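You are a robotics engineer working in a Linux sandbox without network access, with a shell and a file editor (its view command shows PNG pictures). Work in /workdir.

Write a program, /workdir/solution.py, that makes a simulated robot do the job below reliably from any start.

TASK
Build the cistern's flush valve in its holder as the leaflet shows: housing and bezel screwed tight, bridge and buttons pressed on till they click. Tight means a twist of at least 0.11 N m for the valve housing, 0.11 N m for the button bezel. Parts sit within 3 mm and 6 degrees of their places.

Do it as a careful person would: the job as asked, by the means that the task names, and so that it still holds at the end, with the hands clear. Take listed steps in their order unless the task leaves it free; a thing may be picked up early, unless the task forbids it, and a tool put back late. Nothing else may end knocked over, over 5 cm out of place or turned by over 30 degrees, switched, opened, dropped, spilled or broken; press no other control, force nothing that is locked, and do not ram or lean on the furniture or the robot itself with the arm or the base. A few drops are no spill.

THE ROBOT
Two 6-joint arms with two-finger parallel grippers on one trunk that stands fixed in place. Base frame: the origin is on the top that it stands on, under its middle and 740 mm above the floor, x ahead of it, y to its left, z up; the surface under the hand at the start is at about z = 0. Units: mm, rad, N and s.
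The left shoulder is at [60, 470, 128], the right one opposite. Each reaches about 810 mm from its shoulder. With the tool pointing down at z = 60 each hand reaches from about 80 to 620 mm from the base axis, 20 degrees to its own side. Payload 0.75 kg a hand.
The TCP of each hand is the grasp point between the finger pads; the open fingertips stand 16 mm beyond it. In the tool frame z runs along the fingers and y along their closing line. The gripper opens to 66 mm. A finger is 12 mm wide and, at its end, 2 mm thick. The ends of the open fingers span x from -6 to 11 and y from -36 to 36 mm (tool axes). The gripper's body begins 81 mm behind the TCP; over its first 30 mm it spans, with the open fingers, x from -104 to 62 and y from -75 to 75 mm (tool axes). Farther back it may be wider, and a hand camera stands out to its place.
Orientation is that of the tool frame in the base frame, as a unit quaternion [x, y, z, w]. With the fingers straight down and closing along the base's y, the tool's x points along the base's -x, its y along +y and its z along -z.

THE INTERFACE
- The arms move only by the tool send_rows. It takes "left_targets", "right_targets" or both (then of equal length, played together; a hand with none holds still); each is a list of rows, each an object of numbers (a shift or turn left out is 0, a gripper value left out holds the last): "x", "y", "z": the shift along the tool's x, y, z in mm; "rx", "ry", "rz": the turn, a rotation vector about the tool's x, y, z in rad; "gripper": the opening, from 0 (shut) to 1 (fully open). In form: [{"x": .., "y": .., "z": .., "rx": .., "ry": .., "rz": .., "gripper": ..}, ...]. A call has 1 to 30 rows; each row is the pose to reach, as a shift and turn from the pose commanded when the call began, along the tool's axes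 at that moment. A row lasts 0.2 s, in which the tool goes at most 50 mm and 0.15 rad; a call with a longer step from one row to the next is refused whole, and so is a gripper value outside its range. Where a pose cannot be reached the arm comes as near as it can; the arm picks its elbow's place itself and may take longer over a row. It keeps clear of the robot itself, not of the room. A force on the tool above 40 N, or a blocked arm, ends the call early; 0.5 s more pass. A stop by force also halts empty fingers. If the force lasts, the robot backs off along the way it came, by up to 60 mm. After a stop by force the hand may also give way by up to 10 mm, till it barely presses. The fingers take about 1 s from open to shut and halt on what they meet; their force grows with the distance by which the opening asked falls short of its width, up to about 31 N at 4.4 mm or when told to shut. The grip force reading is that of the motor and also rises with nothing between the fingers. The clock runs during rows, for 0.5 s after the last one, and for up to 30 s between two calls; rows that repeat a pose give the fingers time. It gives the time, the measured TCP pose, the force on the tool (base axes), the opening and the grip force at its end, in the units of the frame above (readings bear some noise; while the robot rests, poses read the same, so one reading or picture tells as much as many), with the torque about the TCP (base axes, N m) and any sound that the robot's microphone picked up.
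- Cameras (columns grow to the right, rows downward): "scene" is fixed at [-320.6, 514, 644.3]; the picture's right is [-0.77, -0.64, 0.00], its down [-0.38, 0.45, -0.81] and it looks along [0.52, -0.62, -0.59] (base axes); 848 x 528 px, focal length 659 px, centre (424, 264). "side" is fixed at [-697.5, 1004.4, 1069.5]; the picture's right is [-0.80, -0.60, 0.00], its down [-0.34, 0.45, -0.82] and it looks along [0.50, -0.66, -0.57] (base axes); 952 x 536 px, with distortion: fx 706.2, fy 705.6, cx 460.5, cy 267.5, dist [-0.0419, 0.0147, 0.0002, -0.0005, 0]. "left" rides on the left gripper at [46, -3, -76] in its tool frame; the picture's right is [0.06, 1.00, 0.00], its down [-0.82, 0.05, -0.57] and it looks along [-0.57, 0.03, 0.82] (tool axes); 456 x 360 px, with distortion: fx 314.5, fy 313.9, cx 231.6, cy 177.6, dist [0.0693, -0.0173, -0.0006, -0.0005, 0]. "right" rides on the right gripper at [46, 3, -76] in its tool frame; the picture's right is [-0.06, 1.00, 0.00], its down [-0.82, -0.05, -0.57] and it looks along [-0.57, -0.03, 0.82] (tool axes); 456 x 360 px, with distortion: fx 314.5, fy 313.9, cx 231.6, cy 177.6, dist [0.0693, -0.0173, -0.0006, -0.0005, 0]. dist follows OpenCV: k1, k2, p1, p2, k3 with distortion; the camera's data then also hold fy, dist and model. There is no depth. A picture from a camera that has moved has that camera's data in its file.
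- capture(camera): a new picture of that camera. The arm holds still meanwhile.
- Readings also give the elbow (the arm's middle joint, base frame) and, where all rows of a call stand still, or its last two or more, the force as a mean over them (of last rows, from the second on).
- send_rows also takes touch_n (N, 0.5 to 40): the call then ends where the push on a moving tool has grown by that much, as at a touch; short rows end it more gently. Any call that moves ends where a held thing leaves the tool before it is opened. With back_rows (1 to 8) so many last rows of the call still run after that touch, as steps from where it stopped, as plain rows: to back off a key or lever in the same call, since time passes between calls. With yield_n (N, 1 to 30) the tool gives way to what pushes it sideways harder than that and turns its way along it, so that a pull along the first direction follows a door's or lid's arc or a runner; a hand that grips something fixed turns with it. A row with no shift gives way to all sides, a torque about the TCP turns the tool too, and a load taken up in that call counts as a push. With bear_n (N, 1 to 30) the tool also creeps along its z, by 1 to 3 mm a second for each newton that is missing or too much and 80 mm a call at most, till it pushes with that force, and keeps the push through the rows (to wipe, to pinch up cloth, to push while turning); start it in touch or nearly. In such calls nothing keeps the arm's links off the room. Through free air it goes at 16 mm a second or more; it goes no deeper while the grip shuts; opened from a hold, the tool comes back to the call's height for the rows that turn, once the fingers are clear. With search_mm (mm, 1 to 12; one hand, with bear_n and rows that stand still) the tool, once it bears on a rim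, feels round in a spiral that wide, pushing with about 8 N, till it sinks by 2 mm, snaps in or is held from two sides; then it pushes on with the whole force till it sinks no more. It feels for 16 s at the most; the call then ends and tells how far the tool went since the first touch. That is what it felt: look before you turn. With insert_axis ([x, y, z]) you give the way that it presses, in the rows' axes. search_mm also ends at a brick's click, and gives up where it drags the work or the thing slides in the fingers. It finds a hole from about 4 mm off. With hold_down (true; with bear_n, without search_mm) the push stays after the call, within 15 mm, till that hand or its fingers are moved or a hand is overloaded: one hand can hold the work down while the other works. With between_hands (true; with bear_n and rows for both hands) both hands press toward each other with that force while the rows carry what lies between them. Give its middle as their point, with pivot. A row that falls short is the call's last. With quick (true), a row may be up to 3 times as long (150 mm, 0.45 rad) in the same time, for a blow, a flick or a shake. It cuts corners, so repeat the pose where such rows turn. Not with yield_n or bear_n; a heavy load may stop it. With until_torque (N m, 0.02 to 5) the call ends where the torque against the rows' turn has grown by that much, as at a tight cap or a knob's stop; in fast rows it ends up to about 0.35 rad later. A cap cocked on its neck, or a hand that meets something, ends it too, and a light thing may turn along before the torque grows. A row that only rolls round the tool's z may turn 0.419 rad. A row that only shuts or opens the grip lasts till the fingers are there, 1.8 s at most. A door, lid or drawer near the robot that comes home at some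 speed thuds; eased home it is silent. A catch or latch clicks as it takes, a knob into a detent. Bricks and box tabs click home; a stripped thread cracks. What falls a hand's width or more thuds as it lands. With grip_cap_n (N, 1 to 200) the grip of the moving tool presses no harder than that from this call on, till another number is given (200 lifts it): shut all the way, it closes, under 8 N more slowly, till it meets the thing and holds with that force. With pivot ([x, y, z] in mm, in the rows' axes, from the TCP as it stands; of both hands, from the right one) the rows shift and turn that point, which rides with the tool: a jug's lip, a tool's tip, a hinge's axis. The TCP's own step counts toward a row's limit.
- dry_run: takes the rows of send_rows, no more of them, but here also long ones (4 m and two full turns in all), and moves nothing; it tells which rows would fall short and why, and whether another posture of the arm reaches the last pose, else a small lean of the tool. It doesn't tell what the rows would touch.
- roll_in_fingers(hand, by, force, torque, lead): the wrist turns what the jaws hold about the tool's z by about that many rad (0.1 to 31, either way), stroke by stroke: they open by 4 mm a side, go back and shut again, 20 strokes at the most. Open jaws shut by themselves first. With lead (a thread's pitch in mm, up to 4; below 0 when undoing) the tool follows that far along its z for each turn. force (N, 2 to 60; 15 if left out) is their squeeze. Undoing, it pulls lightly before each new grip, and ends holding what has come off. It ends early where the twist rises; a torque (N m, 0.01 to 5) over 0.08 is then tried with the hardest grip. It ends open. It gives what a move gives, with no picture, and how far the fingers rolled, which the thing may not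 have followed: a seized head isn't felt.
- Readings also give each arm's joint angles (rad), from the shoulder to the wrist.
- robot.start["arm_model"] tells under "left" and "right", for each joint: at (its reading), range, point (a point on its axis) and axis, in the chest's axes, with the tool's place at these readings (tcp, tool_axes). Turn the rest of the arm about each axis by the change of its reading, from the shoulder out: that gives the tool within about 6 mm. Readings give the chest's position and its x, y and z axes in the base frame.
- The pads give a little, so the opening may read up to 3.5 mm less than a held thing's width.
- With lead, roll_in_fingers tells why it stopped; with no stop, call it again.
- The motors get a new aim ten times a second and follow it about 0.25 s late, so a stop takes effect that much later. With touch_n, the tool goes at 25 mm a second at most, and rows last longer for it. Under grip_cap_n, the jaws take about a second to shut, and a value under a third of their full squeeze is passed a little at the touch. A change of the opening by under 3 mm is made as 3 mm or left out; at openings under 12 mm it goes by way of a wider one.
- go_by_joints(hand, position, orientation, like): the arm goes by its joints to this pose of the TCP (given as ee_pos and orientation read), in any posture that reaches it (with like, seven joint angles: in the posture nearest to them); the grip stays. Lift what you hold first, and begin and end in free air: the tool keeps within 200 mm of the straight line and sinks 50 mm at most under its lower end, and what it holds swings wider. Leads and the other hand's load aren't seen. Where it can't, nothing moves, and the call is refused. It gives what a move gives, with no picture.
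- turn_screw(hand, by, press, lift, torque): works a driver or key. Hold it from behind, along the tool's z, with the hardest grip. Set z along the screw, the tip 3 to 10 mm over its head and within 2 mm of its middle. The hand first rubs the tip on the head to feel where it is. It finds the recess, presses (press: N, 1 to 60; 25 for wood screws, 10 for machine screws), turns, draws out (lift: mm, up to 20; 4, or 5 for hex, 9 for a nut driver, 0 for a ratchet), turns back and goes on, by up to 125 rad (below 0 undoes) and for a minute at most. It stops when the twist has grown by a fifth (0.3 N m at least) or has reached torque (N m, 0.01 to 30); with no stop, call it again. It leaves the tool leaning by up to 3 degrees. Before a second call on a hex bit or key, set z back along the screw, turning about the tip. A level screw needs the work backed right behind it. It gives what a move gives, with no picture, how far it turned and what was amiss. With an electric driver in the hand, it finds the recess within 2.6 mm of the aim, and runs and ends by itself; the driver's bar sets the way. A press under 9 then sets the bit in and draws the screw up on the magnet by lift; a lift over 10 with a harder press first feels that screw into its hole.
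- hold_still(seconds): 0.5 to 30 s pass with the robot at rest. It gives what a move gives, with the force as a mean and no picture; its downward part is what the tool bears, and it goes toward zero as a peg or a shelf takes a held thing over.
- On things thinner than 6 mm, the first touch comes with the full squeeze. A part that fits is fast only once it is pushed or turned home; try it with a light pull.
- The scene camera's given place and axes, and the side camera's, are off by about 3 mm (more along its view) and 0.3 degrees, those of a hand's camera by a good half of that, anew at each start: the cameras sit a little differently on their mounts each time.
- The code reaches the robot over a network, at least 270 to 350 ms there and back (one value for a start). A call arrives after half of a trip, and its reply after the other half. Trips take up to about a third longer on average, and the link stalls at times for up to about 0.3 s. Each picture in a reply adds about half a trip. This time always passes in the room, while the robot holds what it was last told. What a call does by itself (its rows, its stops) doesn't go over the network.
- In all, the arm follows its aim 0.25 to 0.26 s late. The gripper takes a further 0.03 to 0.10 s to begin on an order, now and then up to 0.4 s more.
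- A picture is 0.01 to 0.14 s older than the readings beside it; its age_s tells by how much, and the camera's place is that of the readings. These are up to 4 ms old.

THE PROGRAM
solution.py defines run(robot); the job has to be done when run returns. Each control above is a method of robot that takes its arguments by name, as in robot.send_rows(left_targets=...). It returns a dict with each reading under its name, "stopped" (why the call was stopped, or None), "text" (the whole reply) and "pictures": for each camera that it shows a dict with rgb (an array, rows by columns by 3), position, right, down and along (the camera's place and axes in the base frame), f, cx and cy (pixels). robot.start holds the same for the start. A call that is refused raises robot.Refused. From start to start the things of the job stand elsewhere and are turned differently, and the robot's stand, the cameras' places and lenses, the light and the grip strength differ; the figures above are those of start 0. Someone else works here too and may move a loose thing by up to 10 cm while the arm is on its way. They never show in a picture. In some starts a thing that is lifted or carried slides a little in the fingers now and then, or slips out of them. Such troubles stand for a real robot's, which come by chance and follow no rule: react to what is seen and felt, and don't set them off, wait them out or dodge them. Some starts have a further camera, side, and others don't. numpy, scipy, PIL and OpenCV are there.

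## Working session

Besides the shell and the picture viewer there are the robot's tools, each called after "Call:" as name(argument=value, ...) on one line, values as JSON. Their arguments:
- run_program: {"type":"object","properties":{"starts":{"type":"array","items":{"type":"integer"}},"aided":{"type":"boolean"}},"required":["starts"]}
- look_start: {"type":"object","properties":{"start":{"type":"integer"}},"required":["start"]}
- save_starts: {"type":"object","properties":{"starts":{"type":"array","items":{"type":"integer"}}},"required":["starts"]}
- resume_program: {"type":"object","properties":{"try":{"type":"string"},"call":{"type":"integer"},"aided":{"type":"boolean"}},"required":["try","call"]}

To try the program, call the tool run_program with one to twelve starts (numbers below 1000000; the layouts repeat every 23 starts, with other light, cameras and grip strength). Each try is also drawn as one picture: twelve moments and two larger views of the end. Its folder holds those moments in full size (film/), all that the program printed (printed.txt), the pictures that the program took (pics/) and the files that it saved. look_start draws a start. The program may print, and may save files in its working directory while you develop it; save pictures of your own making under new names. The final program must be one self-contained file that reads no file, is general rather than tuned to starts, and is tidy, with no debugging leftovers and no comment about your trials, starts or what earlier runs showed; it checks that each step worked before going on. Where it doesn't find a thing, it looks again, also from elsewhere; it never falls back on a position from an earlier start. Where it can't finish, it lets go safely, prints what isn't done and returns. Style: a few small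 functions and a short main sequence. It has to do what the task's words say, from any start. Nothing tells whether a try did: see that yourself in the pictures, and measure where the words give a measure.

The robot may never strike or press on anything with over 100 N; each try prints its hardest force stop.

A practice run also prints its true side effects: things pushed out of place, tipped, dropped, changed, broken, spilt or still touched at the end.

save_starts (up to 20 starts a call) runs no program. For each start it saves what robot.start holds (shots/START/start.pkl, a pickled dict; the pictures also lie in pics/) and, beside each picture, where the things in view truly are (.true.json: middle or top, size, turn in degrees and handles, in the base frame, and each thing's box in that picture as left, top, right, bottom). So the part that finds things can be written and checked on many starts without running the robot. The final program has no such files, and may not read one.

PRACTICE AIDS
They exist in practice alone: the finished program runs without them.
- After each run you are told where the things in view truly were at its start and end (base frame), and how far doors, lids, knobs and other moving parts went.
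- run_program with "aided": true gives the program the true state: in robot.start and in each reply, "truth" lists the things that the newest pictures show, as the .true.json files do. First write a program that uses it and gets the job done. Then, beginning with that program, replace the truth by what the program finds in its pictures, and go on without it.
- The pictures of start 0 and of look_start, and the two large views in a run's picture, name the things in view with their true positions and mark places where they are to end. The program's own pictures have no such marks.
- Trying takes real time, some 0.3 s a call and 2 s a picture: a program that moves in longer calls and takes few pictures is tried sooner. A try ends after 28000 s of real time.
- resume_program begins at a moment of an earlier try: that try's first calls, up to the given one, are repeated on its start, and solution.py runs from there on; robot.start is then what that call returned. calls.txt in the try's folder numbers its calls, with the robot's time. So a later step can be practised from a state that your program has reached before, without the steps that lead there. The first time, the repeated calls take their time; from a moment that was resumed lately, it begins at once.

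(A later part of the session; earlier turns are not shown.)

```bash
cd /workdir/dev; wc -l src/*.py; cat src/a_geo.py src/b_view.py
```

```text
  175 src/a_geo.py
  127 src/b_view.py
   99 src/c_filter.py
  110 src/d_arm.py
  173 src/e_world.py
   87 src/f_plan.py
  324 src/g_steps.py
 1095 total
"""Builds the cistern's flush valve in its holder, in the leaflet's order.

Every part is a small model of rings and boxes. The hand cameras fit these models to the edges
that they see, and one Kalman filter turns the fits into the places of the parts and the errors
of both arms. One hand sets a part while the other watches it. Units: mm, rad, N, N m.
"""
import dataclasses
import itertools

import cv2
import numpy as np
from scipy.spatial.transform import Rotation

DEG = np.pi / 180


# ---------------------------------------------------------------- poses

def pose(x=0, y=0, z=0, rx=0, ry=0, rz=0):
    T = np.eye(4)
    T[:3, :3] = cv2.Rodrigues(np.array([rx, ry, rz], float))[0]
    T[:3, 3] = x, y, z
    return T


def twist(T):
    return np.r_[T[:3, 3], Rotation.from_matrix(T[:3, :3]).as_rotvec()]


inv = np.linalg.inv


def carry(T, points):
    return np.asarray(points) @ T[:3, :3].T + T[:3, 3]


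def adjoint(T):
    R = T[:3, :3]
    return np.block([[R, np.cross(T[:3, 3], R.T).T], [0 * R, R]])


def norm(vectors):
    return np.sqrt(np.einsum('...i,...i', vectors, vectors))


def spread(*mm_and_degrees):
    """The covariance of a pose with these six standard deviations."""
    return np.diag(np.square(np.multiply(mm_and_degrees, [1, 1, 1, DEG, DEG, DEG])))


# ---------------------------------------------------------------- shapes

X, Y, RADIUS, BORE, FOOT, TOP, BEVEL, X0, X1, HALF_Y = range(10)


def ring(radius, foot, top, bore=0, x=0, y=0, bevel=0, xs=(-999, 999), half_y=999):
    """An upright, perhaps hollow cylinder, cut to a range of x and y about its axis."""
    return [x, y, radius, bore, foot, top, bevel, *xs, half_y]


def box(x0, x1, y0, y1, foot, top):
    dx, dy = abs(x1 - x0) / 2, abs(y1 - y0) / 2
    return ring(1.02 * np.hypot(dx, dy), foot, top, 0, (x0 + x1) / 2, (y0 + y1) / 2, 0, (-dx, dx), dy)


def rim(solid, angles, radius, z):
    x = solid[X] + np.clip(radius * np.cos(angles), solid[X0], solid[X1])
    y = solid[Y] + np.clip(radius * np.sin(angles), -solid[HALF_Y], solid[HALF_Y])
    return np.stack(np.broadcast_arrays(x, y, z), -1).reshape(-1, 3)


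def around(radius, step):
    count = max(12, int(2 * np.pi * radius / step))
    return (np.arange(count) + .5) * 2 * np.pi / count


def skin(shape, step=6):
    """Points all over the sides of a shape."""
    return np.vstack([rim(s, around(s[RADIUS], step), s[RADIUS],
                          np.linspace(s[FOOT], s[TOP], 2 + int((s[TOP] - s[FOOT]) / step))[:, None]) for s in shape])


def distance(shape, points):
    """How near the points come to a shape, its bores taken as filled."""
    x, y, z = points[:, :1] - shape[:, X], points[:, 1:2] - shape[:, Y], points[:, 2:]
    dx = np.maximum(np.maximum(shape[:, X0] - x, x - shape[:, X1]), 0)
    side = np.maximum(np.hypot(x, y) - shape[:, RADIUS], np.hypot(dx, np.maximum(abs(y) - shape[:, HALF_Y], 0)))
    return np.hypot(side, np.maximum(np.maximum(shape[:, FOOT] - z, z - shape[:, TOP]), 0)).min(initial=999)


def edges(shape, eye, step):
    """Points and tangents along the rims and the outline of a shape as seen from the eye."""
    points, tangents = [], []
    for s in shape:
        for radius, bevel in [(s[RADIUS], s[BEVEL]), (s[BORE], 0)][:1 + (s[BORE] > 0)]:
            a = around(radius, step)
            along = rim(s, a + .01, radius, 0) - rim(s, a - .01, radius, 0)
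            real = norm(along) > 1e-6
            sight = eye - rim(s, a, radius, s[TOP] - bevel)
            outward = np.cross(sight, along)[:, 2] / (norm(along) + 1e-9)
            outline, cut = real & ((bevel == 0) | (outward < 0)), bevel * (outward + sight[:, 2] < 0)
            points.append(rim(s, a, radius - cut, s[TOP] - bevel + cut)[outline])
            tangents.append(along[outline])
            if s[TOP] - s[FOOT] > 1:
                points.append(rim(s, a, radius, s[FOOT])[real])
                tangents.append(along[real])
        a = around(1, .025)
        flat = rim(s, a, s[RADIUS], eye[2]) - eye
        bearing = np.arctan2(np.cross(flat.mean(0), flat)[:, 2], flat @ flat.mean(0))
        heights = np.arange(s[FOOT] + step / 2, s[TOP] - s[BEVEL] - step / 3, step)
        points.append(rim(s, a[[bearing.argmin(), bearing.argmax()]], s[RADIUS], heights[:, None]))
        tangents.append(np.tile([0, 0, 1.], (2 * len(heights), 1)))
    tangents = np.vstack(tangents)
    return np.vstack(points), tangents / norm(tangents)[:, None]


def hidden(shape, points, eye, grow):
    """Which of the points a shape, grown by some millimetres, hides from the eye."""
    ray = (eye - points)[:, None] + 1e-9
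    start = points[:, None] - shape[:, [X, Y, X]] * [1, 1, 0]
    low = np.c_[shape[:, X0], -shape[:, HALF_Y], shape[:, FOOT]] - grow
    high = np.c_[shape[:, X1], shape[:, HALF_Y], shape[:, TOP] - shape[:, BEVEL] * (grow < 0)] + grow
    ends = np.sort([(low - start) / ray, (high - start) / ray], axis=0)
    a, b, c = ((u[..., :2] * v[..., :2]).sum(2) for u, v in ((ray, ray), (ray, start), (start, start)))
    root = np.sqrt(np.maximum(b * b - a * (c - (shape[:, RADIUS] + grow) ** 2), 0))
    enter = np.maximum(ends[0].max(2).clip(0), (-b - root) / a)
    leave = np.minimum(ends[1].min(2).clip(None, 1), (root - b) / a)
    widest = np.maximum((a * enter + 2 * b) * enter, (a * leave + 2 * b) * leave) + c
    bore = (shape[:, BORE] - grow) * (shape[:, BORE] > 0)
    return ((leave > enter) & (widest > bore ** 2) & (high[:, 2] > low[:, 2])).any(1)


def hand_shape(width):
    """The gripper in its tool frame: tapering fingers, rail, wrist and two camera blocks."""
    cuts = (0, 7, 15, 25, 37, 52, 70, 92)
    fingers = [box(max(-2 - .33 * b, -28), min(9 + .27 * b, 30), side * width / 2,
                   side * (width / 2 + min(1.5 + .44 * b, 27)), TIP - b, TIP - a)
               for a, b in zip(cuts, cuts[1:]) for side in (-1, 1)]
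    return np.array(fingers + [box(-22, 22, -75, 75, -112, -75), box(-38, 32, -32, 32, -225, -80),
                               box(20, 62, -14, 14, -100, -74), box(-106, -35, -23, 23, -140, -81)])


def finger_corners(width, side):
    """The corners of a finger's outline as its own hand's camera sees it."""
    corners = np.array([[-25.1, 6.5, -50], [-1.5, 0, 15.9], [8.7, .2, 16.2], [17.4, 22.6, -30]])
    return (corners + [0, width / 2, 0]) * [1, side, 1]


TIP, OPEN = 16, 66
ROD = [ring(3.95, 0, 32.9), ring(6.45, 32.9, 43.5)]
SHAPES = {name: np.array(solids, float) for name, solids in {
    'holder': [box(-56, 56, -56, 56, 0, 27.5)] + [ring(3.3, 27.5, 28, x=x, y=y) for x in (-46, 46) for y in (-46, 46)],
    'outlet': [ring(39.5, 27.5, 31.9), ring(41, 31.9, 37.6), ring(32.9, 37.6, 48.9, 29.2),
               ring(3.85, 37.6, 78, bevel=2), ring(16.05, 32, 57.1, 12.6, x=54), ring(15, 34.5, 35, x=54),
               ring(7, 32, 78, x=-52, bevel=1), ring(3.5, 78, 158.7, x=-52, bevel=2)],
    'seal': [ring(24.5, 0, 3.1), ring(8.8, 3.1, 17.1, 4.05)],
    'piston': [ring(20, 0, 2.8), ring(9.35, 2.8, 25.2), ring(21.75, 25.2, 63.6, bevel=2.7), ring(7.5, 63.6, 87.2, bevel=1.2)],
    'housing': [ring(29.2, 0, 13.9, 26.3), ring(29.1, 39.4, 109, 26.3)],
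    'tube': [ring(12.25, 0, 109.6, 9.8)],
    'float': [ring(15.7, 1.2, 34.6, 3.6)],
    'collar': [ring(9.7, .3, 13.4, 3.6)],
    'bridge': [ring(32.5, 0, 11.6), ring(24.85, 11.6, 21.8), ring(20.7, 21.8, 33.4, 17.8),
               ring(7.6, 19.8, 33.3, 4, x=10), ring(7.6, 19.8, 33.3, 4, x=-10),
               ring(16.4, .7, 11.6, 13.2, x=54), ring(9, .2, 11.7, 3.6, x=-52)],
    'first rod': ROD,
    'second rod': ROD,
    'bezel': [ring(24.8, 0, 43.6, 21.7), ring(27.5, 41.2, 42.1, 23)],
    'large button': [ring(20.8, 0, 21.5, xs=(-2.6, 999)), ring(4.4, 21.5, 21.6, x=10)],
    'small button': [ring(20.7, 0, 21.1, xs=(-999, -3.4), half_y=20.4), ring(2.1, 21.1, 21.2, x=-10)],
}.items()}
# Of the coloured parts: the range of hue in degrees and the least chroma.
HUES = {'seal': (18, 44, .35), 'float': (52, 73, .42), 'first rod': (75, 100, .24), 'second rod': (75, 100, .24),
        'collar': (112, 182, .18), 'small button': (186, 220, .18), 'piston': (220, 256, .18)}


# ---------------------------------------------------------------- pictures

def camera_pose(picture):
    u, _, v = np.linalg.svd(np.c_[picture['right'], picture['down'], picture['along']])
    return pose(*picture['position'], *Rotation.from_matrix(u @ v).as_rotvec())


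def blur(image, sigma):
    return cv2.GaussianBlur(image.astype(np.float32), (0, 0), sigma)


def sample(image, pixels):
    pixels = pixels.astype(np.float32)
    return cv2.remap(image, pixels[..., 0], pixels[..., 1], cv2.INTER_LINEAR, borderMode=cv2.BORDER_REPLICATE)


class View:
    """A hand camera's picture as brightness and two colour differences, on a log scale."""

    def __init__(self, picture):
        self.lens = picture
        opponents = np.float32([[.33, .33, .33], [1, -1, 0], [.5, .5, -1]])
        self.image = blur(np.log(np.asarray(picture['rgb']) + 20.), .6) @ opponents.T
        self.free = np.ones(self.image.shape[:2], np.uint8)
        self.chroma, self.hue = cv2.cartToPolar(*cv2.split(blur(self.image, 1))[1:], angleInDegrees=True)
        dx, dy = cv2.Sobel(self.image, -1, 1, 0) / 8, cv2.Sobel(self.image, -1, 0, 1) / 8
        slopes = np.array([norm(dx * np.cos(a) + dy * np.sin(a)) for a in np.arange(8) * np.pi / 8])
        slopes = np.maximum(slopes - 1.5 * np.roll(slopes, 4, axis=0), 0)
        self.edge_maps = np.array([blur(s / (s + .03), 1.3) for s in slopes])

    def project(self, points):
        c = self.lens
        x, y = (points[:, :2] / np.maximum(points[:, 2:], 1)).T
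        k1, k2, p1, p2, _ = c.get('dist', [0] * 5)
        r = np.minimum(x * x + y * y, 1.5)
        scale = 1 + k1 * r + k2 * r * r + 2 * p1 * y + 2 * p2 * x
        return np.c_[c['cx'] + c['f'] * (x * scale + p2 * r), c['cy'] + c.get('fy', c['f']) * (y * scale + p1 * r)] - .5

    def inside(self, pixels):
        """Which pixels lie in the picture and beside the fingers."""
        within = (pixels > 2).all(1) & (pixels < np.array(self.free.shape[::-1]) - 3).all(1)
        u, v = (pixels * within[:, None]).astype(int).T
        return within & (self.free[v, u] > 0)

    def mask_fingers(self, tool, width):
        for side in (-1, 1):
            a, b, c, d = self.project(carry(tool, finger_corners(width, side)))
            far = c + 4 * (d - c)
            corners = np.int32([[a, b, c, far, [far[0], a[1]]]])
            cv2.fillPoly(self.free, corners, 0)
            cv2.polylines(self.free, corners, True, 0, 7)

    def colour(self, name):
        """Where the picture has a colour that this thing may have."""
        low, high, least = HUES.get(name, (49, 73, 0))
        fits = (low < self.hue) & (self.hue < high) & (self.chroma > least)
        if name == 'large button':
            fits = (self.chroma < .23) & (self.image[..., 0] > np.median(self.image[self.free > 0, 0]) - .4)
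        elif name not in HUES:
            fits = (self.chroma < .2 + .2 * fits) | (name == 'holder')
        return np.uint8(fits) & self.free

    def likely(self, name):
        """Where an edge of this thing may lie."""
        return blur(cv2.dilate(self.colour(name), np.ones((7, 7) if name in HUES else (3, 3))), 1)

    def outline(self, shape, T, others=()):
        """The visible edge points of a shape at T, their tangents, and the share that is in view."""
        eye = inv(T)[:3, 3]
        points, tangents = edges(shape, eye, np.clip(3 * norm(eye) / self.lens['f'], 1.2, 3))
        facing = ~hidden(shape, points, eye, -.3)
        seen = carry(T, points)
        keep = facing & (seen[:, 2] > 20) & self.inside(self.project(seen))
        for other, place in others:
            keep[keep] = ~hidden(other, carry(inv(place), seen[keep]), inv(place)[:3, 3], 1)
        return points[keep], tangents[keep], keep.sum() / max(facing.sum(), 1)

    def normals(self, T, points, tangents):
        """The edge points' pixels, their normals, and how they move along these with the pose."""
        pixels = self.project(carry(T, points))
        slope = np.stack([self.project(carry(T, points + step)) - pixels for step in np.eye(3) / 100], 2) * 100
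        normals = np.einsum('nij,nj->ni', slope, tangents)[:, ::-1] * [1, -1]
        normals /= norm(normals)[:, None] + 1e-9
        shift = np.einsum('ni,nij->nj', normals, slope)
        return pixels, normals, np.c_[shift, np.cross(points, shift)]

    def slide(self, T, points, tangents, likely, reach):
        """Turns the line of sight to the best match within so many pixels; gives its score too."""
        pixels, normals, _ = self.normals(T, points, tangents)
        kinds = np.round(np.arctan2(normals[:, 1], normals[:, 0]) * 8 / np.pi).astype(int) % 8
        size = (2 * reach + 1,) * 2
        votes = sum(cv2.getRectSubPix(self.edge_maps[k], size, tuple(p)) * cv2.getRectSubPix(likely, size, tuple(p))
                    for k, p in zip(kinds, pixels))
        _, best, _, found = cv2.minMaxLoc(votes)
        here = np.r_[pixels.mean(0) - [self.lens['cx'], self.lens['cy']], self.lens['f']]
        there = here + [found[0] - reach, found[1] - reach, 0]
        return best / (len(points) + 10), pose(0, 0, 0, *np.cross(here / norm(here), there / norm(there))) @ T

    def nearest_edges(self, pixels, normals, likely, sigma):
        """How far along its normal each point's edge lies in the picture, and how clear it is."""
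        steps = np.arange(-.5, 2 * np.ceil(2.5 * sigma + 1) + .6, .5) - np.ceil(2.5 * sigma + 1)
        lines = pixels[:, None] + steps[:, None] * normals[:, None]
        left, middle, right = (sample(self.image, lines + k * normals[:, None, ::-1] * [1, -1]) for k in (-1.2, 0, 1.2))
        profile, askew = (left + middle + right) / 3, norm(left - right)[:, 2:-2]
        slope = norm(profile[:, 2:] - profile[:, :-2]) + 1e-6
        a, b, c = slope[:, :-2], slope[:, 1:-1], slope[:, 2:]
        peak = (b > a) & (b >= c)
        offsets = steps[2:-2] + peak * .25 * (a - c) / np.minimum(a - 2 * b + c, -1e-6)
        weights = peak * b * b / (b * b + askew ** 2 + .03 ** 2) * (b / b.max(1, keepdims=True)) ** .3
        weights = weights * np.exp(-.5 * (offsets / sigma) ** 2) * sample(likely, lines[:, 2:-2])
        return (weights * offsets).sum(1) / (weights.sum(1) + 1e-9), weights.max(1)

    def fit(self, outline, T, expected, doubt, likely, sigma):
        """Fits an outline from T on; gives a score, the pose and the information that it adds."""
        prior = inv(doubt)
        for turn, sigma in enumerate(np.r_[np.geomspace(sigma, .8, 8), .8]):
            if turn % 5 == 0:
                points, tangents, _ = outline(T)
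            if len(points) < 8:
                return 0, T, 0 * prior
            pixels, normals, J = self.normals(T, points, tangents)
            offsets, clear = self.nearest_edges(pixels, normals, likely, sigma)
            weighted = J.T * clear / (clear + .25) / (2 * sigma) ** 2
            T = T @ pose(*np.linalg.solve(weighted @ J + prior, weighted @ offsets - prior @ twist(inv(expected) @ T)))
        return clear.mean(), T, weighted @ J
```

```bash
cd /workdir/dev; cat src/c_filter.py src/d_arm.py
```

```text
# ---------------------------------------------------------------- what is known, and how well

class Link:
    """A rigid link whose pose on its parent has six error states in the filter."""

    def __init__(self, belief, T, doubt, parent=None):
        self.belief, self.states = belief, slice(6 * len(belief.links), 6 * len(belief.links) + 6)
        belief.links.append(self)
        belief.doubt = np.pad(belief.doubt, (0, 6))
        self.put(T, doubt, parent)

    def put(self, T, doubt, parent=None):
        self.T, self.parent = T, parent
        self.belief.doubt[self.states] = self.belief.doubt[:, self.states] = 0
        self.loosen(doubt)

    def loosen(self, doubt):
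        self.belief.doubt[self.states, self.states] += doubt

    def correct(self, change):
        self.T = self.T @ pose(*change)

    def locate(self):
        """The pose in the base frame, and its twist for a unit of each error state."""
        T, twists = self.parent.locate() if self.parent else (np.eye(4), np.zeros((6, len(self.belief.doubt))))
        twists[:, self.states] = adjoint(T @ self.T)
        return T @ self.T, twists

    @property
    def place(self):
        return self.locate()[0]


class Joints(Link):
    """An arm's six joints; the error states are the offsets of their readings."""
    read = offset = np.zeros(6)

    def correct(self, change):
        self.offset = self.offset + change

    def locate(self):
        T, twists = self.parent.locate()
        frames = [T @ F for F in chain(self.read + self.offset)]
        twists[:, self.states] = joint_twists(frames, np.zeros(3))
        return frames[-1], twists


class Belief:
    """The Kalman filter over all links."""

    def __init__(self):
        self.links, self.doubt = [], np.zeros((0, 0))

    def between(self, frame, link):
        """The pose of a link in another's frame, its covariance, and its slope in the states."""
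        (A, a), (B, b) = frame.locate(), link.locate()
        slope = adjoint(inv(B)) @ (b - a)
        return inv(A) @ B, slope @ self.doubt @ slope.T + spread(.1, .1, .1, .1, .1, .1), slope

    def update(self, frame, link, fitted, information):
        expected, doubt, slope = self.between(frame, link)
        gain = self.doubt @ slope.T
        change = gain @ np.linalg.solve(doubt, twist(inv(expected) @ fitted))
        self.doubt -= gain @ information @ inv(np.eye(6) + doubt @ information) @ gain.T
        self.doubt = (self.doubt + self.doubt.T) / 2
        for each in self.links:
            each.correct(change[each.states])


# ---------------------------------------------------------------- the arms

UPPER_ARM, ELBOW_BEND, FOREARM, WRIST = 305.85, .19595, 300, 199.7
LOW = np.array([-3.05, -1.81, .62, -1.8, .25, -2.95])
HIGH = np.array([3.05, 1.2, 2.75, 1.8, 2.16, 2.95])


def chain(q):
    """The frames of the six joints from the shoulder; the last is the tool's."""
    steps = [pose(rz=q[0]), pose(ry=q[1]),
             pose(UPPER_ARM * np.sin(ELBOW_BEND), 0, UPPER_ARM * np.cos(ELBOW_BEND), ry=q[2]),
             pose(z=FOREARM, rz=q[3]), pose(ry=q[4]), pose(z=WRIST, rz=q[5])]
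    return list(itertools.accumulate(steps, np.matmul))


def joint_twists(frames, point):
    axes = np.array([F[:3, axis] for F, axis in zip(frames, (2, 1, 1, 2, 1, 2))])
    return np.c_[np.cross(axes, point - np.array(frames)[:, :3, 3]), axes].T


def angles(T):
    """The joint angles, elbow up, for a tool pose; out of reach, those of the stretched arm."""
    x, y, z = wrist = T[:3, 3] - WRIST * T[:3, 2]
    bend = np.arccos(np.clip((wrist @ wrist - UPPER_ARM ** 2 - FOREARM ** 2) / (2 * UPPER_ARM * FOREARM), -1, 1))
    lean = np.arctan2(np.hypot(x, y), z) - np.arctan2(FOREARM * np.sin(bend), UPPER_ARM + FOREARM * np.cos(bend))
    R = pose(ry=-lean - bend) @ pose(rz=-np.arctan2(y, x)) @ T
    return np.array([np.arctan2(y, x), lean - ELBOW_BEND, bend + ELBOW_BEND, np.arctan2(R[1, 2], R[0, 2]),
                     np.arccos(np.clip(R[2, 2], -1, 1)), np.arctan2(R[2, 1], -R[2, 0])])


STIFFNESS = np.array([200, 160, 130, 35, 65, 15])
FRICTION = np.array([[-.25, -2.5, -1.25, -.11, -.23, -.04], [.25, 1.1, 1, .11, .23, .04]])
SHAKE = spread(.25, .25, .25, .08, .08, .08)


class Trouble(Exception):
    """A step has not worked."""


class Arm:
    """One arm: where it truly is, and moves that allow for the friction in its soft joints."""

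    def __init__(self, robot, belief, side):
        model, chest = robot.start['arm_model'][side], pose(*np.round(robot.start['chest position']))
        self.robot, self.side, self.shoulder = robot, side, chest @ pose(*model['point'][1])
        tool = chest @ pose(*model['tcp'], *Rotation.from_matrix(np.transpose(model['tool_axes'])).as_rotvec())
        self.mount = inv(tool) @ camera_pose(robot.start['pictures'][side])
        self.base = Link(belief, self.shoulder, spread(4, 4, 4, .4, .4, .4))
        self.joints = Joints(belief, None, np.diag(np.repeat([.4 * DEG, 2.5 * DEG], 3) ** 2), self.base)
        self.tool = Link(belief, pose(), SHAKE, self.joints)
        self.camera = Link(belief, self.mount, spread(1.5, 2.5, 2.5, .17, .17, .17), self.tool)
        self.load, self.clicked, self.sliding = None, False, np.zeros(6)
        self.read(robot.start)

    def read(self, reply):
        self.reply, self.width = reply, reply[self.side + '_width']
        turn = Rotation.from_quat(reply[self.side + '_orientation']).as_rotvec()
        self.joints.read = angles(inv(self.shoulder) @ pose(*reply[self.side + '_ee_pos'], *turn))
        self.clicked |= any(sound in str(reply.get('heard')) for sound in ('snap', 'click'))
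        self.force = np.array(reply[self.side + '_ft_force'])
        frames = chain(self.joints.read)
        self.torque = -np.r_[self.force / 1000, reply[self.side + '_moment']] @ joint_twists(frames, frames[4][:3, 3])
        levers = np.maximum(-joint_twists(frames, frames[-1][:3, 3])[2], 200) / 1000
        self.push = ((self.torque - FRICTION[1]) / levers)[1:3].max()

    def solve(self, T):
        """The joint readings at which the tool is truly at T."""
        return angles(inv(self.base.T) @ T) - self.joints.offset

    def tool_at(self, q):
        return self.base.T @ chain(q + self.joints.offset)[-1]

    def reaches(self, T):
        q = self.solve(T)
        return ((LOW < q) & (q < HIGH)).all()

    def polar(self, bearing, reach, z, tilt):
        """A tool pose in the arm's plane; bearing and outward tilt are in degrees."""
        x, y = self.shoulder[:2, 3]
        return pose(x, y, z, rz=-np.sign(y) * bearing * DEG) @ pose(reach, ry=np.pi - tilt * DEG)

    def send(self, changes, width=None, **options):
        """Sends rows that change the joints' aim by these amounts."""
        aim = self.joints.read + self.torque / STIFFNESS
        origin = inv(chain(aim)[-1])
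        rows = [dict(zip(('x', 'y', 'z', 'rx', 'ry', 'rz'), twist(origin @ chain(aim + c)[-1]).tolist())) for c in changes]
        if width is not None:
            rows[0]['gripper'] = float(np.clip(width / OPEN, 0, 1))
        self.read(self.robot.send_rows(**{self.side + '_targets': rows}, **options))
        self.tool.put(pose(), SHAKE, self.joints)
        if self.load and self.width < self.load.width - 6:
            raise Trouble(f'the {self.load.name} has slipped out of the fingers')

    def follow(self, path, **options):
        """Goes through these joint readings, leading each joint by what its friction holds back."""
        for first in range(0, len(path), 30):
            way, torque, changes = [self.joints.read, *path[first:first + 30]], self.torque, []
            low = np.where(self.sliding < -.3 * DEG, torque, np.minimum(FRICTION[0], torque))
            high = np.where(self.sliding > .3 * DEG, torque, np.maximum(FRICTION[1], torque))
            for last, q in itertools.pairwise(way):
                torque = np.clip(torque + 4 * STIFFNESS * (q - last), low, high)
                changes.append(q - way[0] + (torque - self.torque) / STIFFNESS)
            self.send(changes, **options)
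            self.sliding = self.joints.read - way[-4:][0]
            if self.reply['stopped']:
                raise Trouble(f"the {self.side} arm was stopped: {self.reply['stopped']}")

    def line(self, goal, share=1., step=12, **options):
        """Goes straight towards a tool pose."""
        start = self.tool_at(self.joints.read)
        way = twist(inv(self.tool.place) @ goal) * share
        count = int(3 + norm(way[:3]) / step + norm(way[3:]) / .1)
        self.follow([self.solve(start @ pose(*way * (i + 1) / count)) for i in range(count)], **options)

    def ease(self):
        """Takes back what the arm pushes with, so that it does not spring when it lets go."""
        for _ in range(2):
            change = .55 * (np.clip(self.torque, *FRICTION / 2) - self.torque) / STIFFNESS
            self.send([change / 2, change, change])

    def roll(self, angle, step=.13, **options):
        """Rolls the wrist; gives the twist that it then exerts."""
        rows = np.linspace(0, [0, 0, 0, 0, 0, angle], 2 + int(abs(angle) / step))
        self.send([*rows[1:], rows[-1]], **options)
        return self.torque[5]

    def grip(self, width, force=200):
        self.send([np.zeros(6)] * 3, width, grip_cap_n=force)


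def joint_path(corners):
    """Row-sized steps along straight lines between sets of joint angles."""
    path = []
    for a, b in itertools.pairwise(corners):
        way = [joint_twists(frames, frames[-1][:3, 3]) @ (b - a) for frames in map(chain, (a, (a + b) / 2, b))]
        count = int(.99 + max(max(norm(w[:3]) / 25, norm(w[3:]) / .11) for w in way))
        path += list(np.linspace(a, b, count + 1)[1:])
    return path + [corners[-1]]
```

```bash
cd /workdir/dev; cat src/e_world.py src/f_plan.py
```

```text
# ---------------------------------------------------------------- looking

FIXTURES = np.array([ring(50, 0, 45), ring(42, 45, 105)]
                    + [ring(26, z, z + 30, x=22 - .33 * z) for z in range(105, 560, 30)]
                    + [solid for y in (-470, 470) for solid in
                       (ring(105, 0, 12, x=60, y=y), ring(58, 12, 160, x=60, y=y), box(-130, 0, y - 55, y + 55, 0, 65))])
RACK_SOCKET = np.array([ring(8, -8, 15, 5.5)])
FOUND = {'outlet': .45, 'bridge': .45, 'housing': .52, 'tube': .55, 'bezel': .52, 'large button': .56}
KEPT, MISSED = .33, .26


class Thing(Link):
    """A part or the holder. It is 'lost', 'loose', 'held' or 'set'."""

    def __init__(self, belief, name):
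        super().__init__(belief, pose(), np.zeros((6, 6)))
        self.name, self.shape, self.skin = name, SHAPES[name], skin(SHAPES[name])
        self.round = not self.shape[:, X].any()
        self.middle, self.size = self.skin.mean(0), norm(self.skin - self.skin.mean(0)).max()
        self.state, self.score, self.first_score, self.sightings = 'lost', None, 0, 0

    def attitudes(self):
        """The ways in which it may rest on the table or in the rack."""
        z = 8 if self.name in ('tube', 'first rod', 'second rod') else 0
        return [pose(z=z, rz=a) for a in np.arange(1 if self.round else 24) * 15 * DEG]


class World:
    """The arms and the things, kept up to date from pictures."""

    def __init__(self, robot):
        self.robot, self.belief = robot, Belief()
        self.arms = [Arm(robot, self.belief, side) for side in ('left', 'right')]
        self.things = {name: Thing(self.belief, name) for name in SHAPES}
        self.probe = Link(self.belief, pose(), SHAKE)

    def other(self, arm):
        return self.arms[arm is self.arms[0]]

    def known(self):
        return [thing for thing in self.things.values() if thing.state != 'lost']

    def picture(self, arm):
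        picture = self.robot.capture(camera=arm.side)['pictures'][arm.side]
        arm.joints.read = angles(inv(arm.shoulder) @ camera_pose(picture) @ inv(arm.mount))
        arm.joints.loosen(np.diag(np.repeat([.01 * DEG, .04 * DEG], 3) ** 2))
        return View(picture)

    def gauge_camera(self, arm):
        """Finds where the camera sits on its hand from the outline of the open fingers."""
        view, share = self.picture(arm), np.linspace(.1, .9, 15)[:, None]
        sides = [pair for side in (-1, 1) for pair in itertools.pairwise(finger_corners(arm.width, side))]
        points = np.vstack([a + share * (b - a) for a, b in sides])
        tangents = np.repeat([b - a for a, b in sides], len(share), axis=0)
        T, doubt, _ = self.belief.between(arm.camera, arm.tool)
        light = view.image[..., 0]
        likely = blur(cv2.morphologyEx(np.uint8(light < np.median(light[:90]) - .4), cv2.MORPH_GRADIENT, np.ones((5, 5))), 1)
        start = view.slide(T, points, tangents, likely, 25)[1]
        score, fitted, information = view.fit(lambda _: (points, tangents, 1), start, T, doubt, likely, 8)
        if score > KEPT:
            self.belief.update(arm.camera, arm.tool, fitted, information)
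        return score

    def look(self, arm, search=True):
        """Takes a picture, follows the known things in it and seeks the lost ones."""
        view = self.picture(arm)
        view.mask_fingers(inv(arm.camera.T), arm.width)
        for thing in sorted(self.known(), key=lambda thing: -min(thing.sightings, 2)):
            self.follow(view, arm, thing)
        for thing in self.things.values():
            if search and (thing.state == 'lost' or thing.sightings < 2) and thing.name != 'holder':
                self.seek(view, arm, thing)
        holder, outlet = self.things['holder'], self.things['outlet']
        if holder.state == 'lost' and outlet.state != 'lost':
            holder.put(outlet.T, spread(1, 1, .3, .3, .3, 1.5) + self.belief.doubt[outlet.states, outlet.states] * 4)
            holder.state = 'loose'
            self.follow(view, arm, holder)
        return view

    def sees(self, thing, arms):
        """Looks with these hands; False where the thing should be in view and is not."""
        scores = []
        for arm in arms:
            self.look(arm)
            scores += [thing.score] * (thing.score is not None)
        return max(scores, default=1) > KEPT

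    def screens(self, arm, thing, T):
        """What may stand between the camera and a thing at T, in the camera's frame."""
        camera, other, middle = inv(arm.camera.place), self.other(arm), carry(T, thing.middle)
        found = [(FIXTURES, camera), (hand_shape(other.width), camera @ other.tool.place)]
        if thing.name.endswith('rod') and not thing.parent:
            found.append((RACK_SOCKET, T))
        for each in self.known():
            place = camera @ each.place
            if each is not thing and norm(np.cross(carry(place, each.middle), middle / norm(middle))) < thing.size + each.size:
                found.append((each.shape, place))
        return found

    def follow(self, view, arm, thing):
        expected, doubt, _ = self.belief.between(arm.camera, thing)
        thing.score = None
        if not view.inside(view.project(carry(expected, thing.skin[::7]))).any() or norm(expected[:3, 3]) > 600:
            return
        screens = self.screens(arm, thing, expected)
        points, tangents, share = view.outline(thing.shape, expected, screens)
        if len(points) < 15 or share < .25:
            return
        likely = view.likely(thing.name)
        J = view.normals(expected, points, tangents)[2]
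        sigma = np.sqrt(((J @ doubt) * J).sum(1).max() + 1)
        start = view.slide(expected, points, tangents, likely, int(2.5 * sigma))[1] if sigma > 2.5 else expected
        if sigma > 6 and share < .6:
            return
        thing.score, fitted, information = view.fit(lambda T: view.outline(thing.shape, T, screens), start, expected, doubt, likely, min(sigma, 3))
        change = twist(inv(expected) @ fitted)
        thing.surprise = np.sqrt(change @ np.linalg.solve(doubt, change))
        thing.debug = share, sigma
        if thing.score > KEPT and thing.surprise < 6:
            self.belief.update(arm.camera, thing, fitted, information)
            thing.sightings += 1
        elif thing.state == 'loose' and share > .6 and thing.score < MISSED and norm(expected[:3, 3]) < 450:
            thing.state = 'lost'

    def seeds(self, view, arm, thing):
        """Lines of sight to patches of the thing's colour and size that lie on the open table."""
        camera, table = arm.camera.place, (abs(view.hue - 60) < 20) & (view.chroma > .11)
        size = np.median(norm(thing.skin - thing.middle)) * view.lens['f'] / camera[2, 3] / 1.2
        patches = cv2.erode(view.free, np.ones((5, 5))) * view.colour(thing.name) * np.maximum(view.edge_maps.max(0), thing.name in HUES)
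        for each in self.known():
            seen = carry(inv(camera) @ each.place, each.skin[::3])
            if seen[:, 2].min() > 20 and HUES.get(each.name) == HUES.get(thing.name) and each.name != 'holder':
                cv2.fillConvexPoly(patches, cv2.convexHull(np.int32(view.project(seen))), 0)
        response = (blur(patches, .6 * size) - .7 * blur(patches, 1.5 * size)) * blur(table | (view.free == 0), 1.5 * size)
        for _ in range(6):
            _, height, _, seed = cv2.minMaxLoc(response)
            cv2.circle(response, seed, int(1.5 * size), 0, -1)
            if height > .03:
                yield np.r_[np.subtract(seed, [view.lens['cx'], view.lens['cy']]), view.lens['f']], int(size)

    def rest(self, arm, thing, attitude, sight):
        """The thing's place on a line of sight, or None where it cannot stand."""
        camera, middle = arm.camera.place, carry(attitude, thing.middle)
        ray = camera[:3, :3] @ sight
        x, y, _ = spot = camera[:3, 3] + ray * (middle[2] - camera[2, 3]) / min(ray[2], -1e-6)
        taken = any(norm(carry(each.T, each.middle)[:2] - spot[:2]) < 25 for each in self.known() if not each.parent and each is not thing)
        if -95 < x < 450 and abs(y) < 560 and norm(spot - camera[:3, 3]) < 520 and not taken and distance(FIXTURES, spot[None]):
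            return pose(*spot - middle) @ attitude

    def seek(self, view, arm, thing):
        likely, camera, tries = view.likely(thing.name), inv(arm.camera.place), []
        for (sight, reach), attitude in itertools.product(self.seeds(view, arm, thing), thing.attitudes()):
            place = self.rest(arm, thing, attitude, sight)
            points, tangents, share = view.outline(thing.shape, camera @ place) if place is not None else (0, 0, 0)
            if share > .7:
                score, slid = view.slide(camera @ place, points, tangents, likely, reach)
                place = self.rest(arm, thing, attitude, carry(slid, thing.middle))
                tries += [(score, place)] * (place is not None)
        best = max(FOUND.get(thing.name, .42), thing.first_score * (thing.state != 'lost')), None
        vague = spread(40, 40, .3, .2, .2, .1 if thing.round else 15)
        for _, place in sorted(tries, key=lambda t: -t[0])[:4]:
            self.probe.put(place, vague)
            T, doubt, _ = self.belief.between(arm.camera, self.probe)
            screens = self.screens(arm, thing, T)
            if view.outline(thing.shape, T, screens)[2] > .55:
                score, *fit = view.fit(lambda T: view.outline(thing.shape, T, screens), T, T, doubt, likely, 2.5)
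                best = max(best, (score, place, fit), key=lambda b: b[0])
        if best[1] is not None:
            thing.put(best[1], vague)
            self.belief.update(arm.camera, thing, *best[2])
            thing.state, thing.score, thing.first_score, thing.sightings = 'loose', best[0], best[0], 1


# ---------------------------------------------------------------- getting about

SURVEY = [(70, 170, 280, -12), (100, 170, 280, -12), (100, 290, 270, -10), (75, 300, 270, -10), (80, 330, 250, 10),
          (50, 290, 270, -10), (15, 170, 280, -12), (45, 170, 280, -12)]
LEAFLET_X, LEAFLET_LEAN = 250, .65


def room_for(world, arm, spared=(), other_hand=True, front=0):
    """A function that gives the gap between the surroundings and the hand and its load at a pose."""
    other = world.other(arm)
    points = [skin(FIXTURES, 12)] + [carry(other.tool.place, skin(hand_shape(other.width), 14))] * other_hand
    points = np.vstack(points + [carry(each.place, each.skin) for each in world.known()
                                 if each is not arm.load and each not in spared])

    def gap(T, width=arm.width, load=arm.load):
        shapes = [(hand_shape(width), T)] + ([(load.shape, T @ load.T)] if load else [])
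        near = points[norm(points - carry(T, [0, 0, -60])) < 200]
        x, _, z = carry(T, HAND_SKIN).T
        leaflet = (max(LEAFLET_X, front + 50) + LEAFLET_LEAN * z - x).min()
        return min(leaflet, z.min(), *(distance(shape, carry(inv(place), near)) for shape, place in shapes))
    return gap


HAND_SKIN = skin(hand_shape(OPEN)[-4:], 30)


def above(arm, T, z, pull=0):
    """A pose over T at this height, pulled towards the arm's easy reach and tilted as far as it needs."""
    out = (T - arm.shoulder)[:3, 3] * [1, 1, 0]
    x, y, _ = T[:3, 3] + out / norm(out) * np.clip(250 - norm(out), -pull, pull)
    for tilt in np.arange(0, 40, 4) * DEG:
        raised = pose(x, y, max(z, T[2, 3]), *np.cross(out / norm(out), [0, 0, tilt])) @ pose(*-T[:3, 3]) @ T
        if arm.reaches(raised):
            return raised
    return T


def travel(world, arm, goal, width=None):
    """Takes the hand to a pose by the lowest way that keeps clear of everything."""
    start = arm.tool.place
    gap = room_for(world, arm, front=max(start[0, 3], goal[0, 3]))
    widest = max(arm.width, width or 0)
    ends = [(T[:3, 3], gap(T, widest)) for T in (start, goal)]
    tallest = max([each.skin[:, 2].max() for each in world.things.values() if each.state in ('lost', 'loose')][2:], default=0)
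    hanging = carry(arm.load.T, arm.load.skin)[:, 2].max() if arm.load else TIP
    heights = np.arange(max(min(start[2, 3], goal[2, 3]), tallest + hanging + 20), 380, 20)
    for z, pull in sorted(itertools.product(heights, (0, 70, 160)), key=sum):
        up, down = ([above(arm, T, h) for h in np.arange(T[2, 3], z + 1, 45)] + [above(arm, T, z), above(arm, T, z, pull)]
                    for T in (start, goal))
        path = joint_path([arm.solve(T) for T in [start, *up, *down[::-1], goal]])
        poses = map(arm.tool_at, sorted(path, key=lambda q: norm(q - path[len(path) // 2])))
        if all(gap(T, widest) >= min(22, *(.6 * g + .15 * norm(T[:2, 3] - p[:2]) for p, g in ends)) for T in poses):
            return arm.follow(path, width=width)
    raise Trouble(f'no free way for the {arm.side} hand')


def park(world, arm):
    travel(world, arm, arm.polar(*SURVEY[-1]), OPEN)


def survey(world, arm, until=lambda: False):
    for view in SURVEY:
        if not until():
            travel(world, arm, arm.polar(*view), OPEN)
            world.look(arm)


def find(world, thing):
    """Looks all over the table for a lost thing, first on the side where it last was."""
    for arm in sorted(world.arms, key=lambda arm: norm((arm.shoulder - thing.place)[:2, 3])):
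        if thing.state == 'lost':
            park(world, world.other(arm))
            survey(world, arm, lambda: thing.state != 'lost' and thing.sightings > 1)
    if thing.state == 'lost':
        raise Trouble(f'the {thing.name} is not to be seen')


def watch(world, arm, z, keep_off=None):
    """Brings the free hand to where its camera sees the valve at this height, unless it is in the way there."""
    x, y, _ = (world.things['outlet'].place - arm.shoulder)[:3, 3]
    station = arm.polar(abs(np.arctan2(y, x)) / DEG, np.hypot(x, y) - 185, max(z + 60, 170), 35)
    if keep_off is not None and norm(carry(station, [0, 0, -120])[:2] - keep_off[:2, 3]) < 240:
        park(world, arm)
    elif norm((station - arm.tool.place)[:3, 3]) > 20:
        travel(world, arm, station, OPEN)
```

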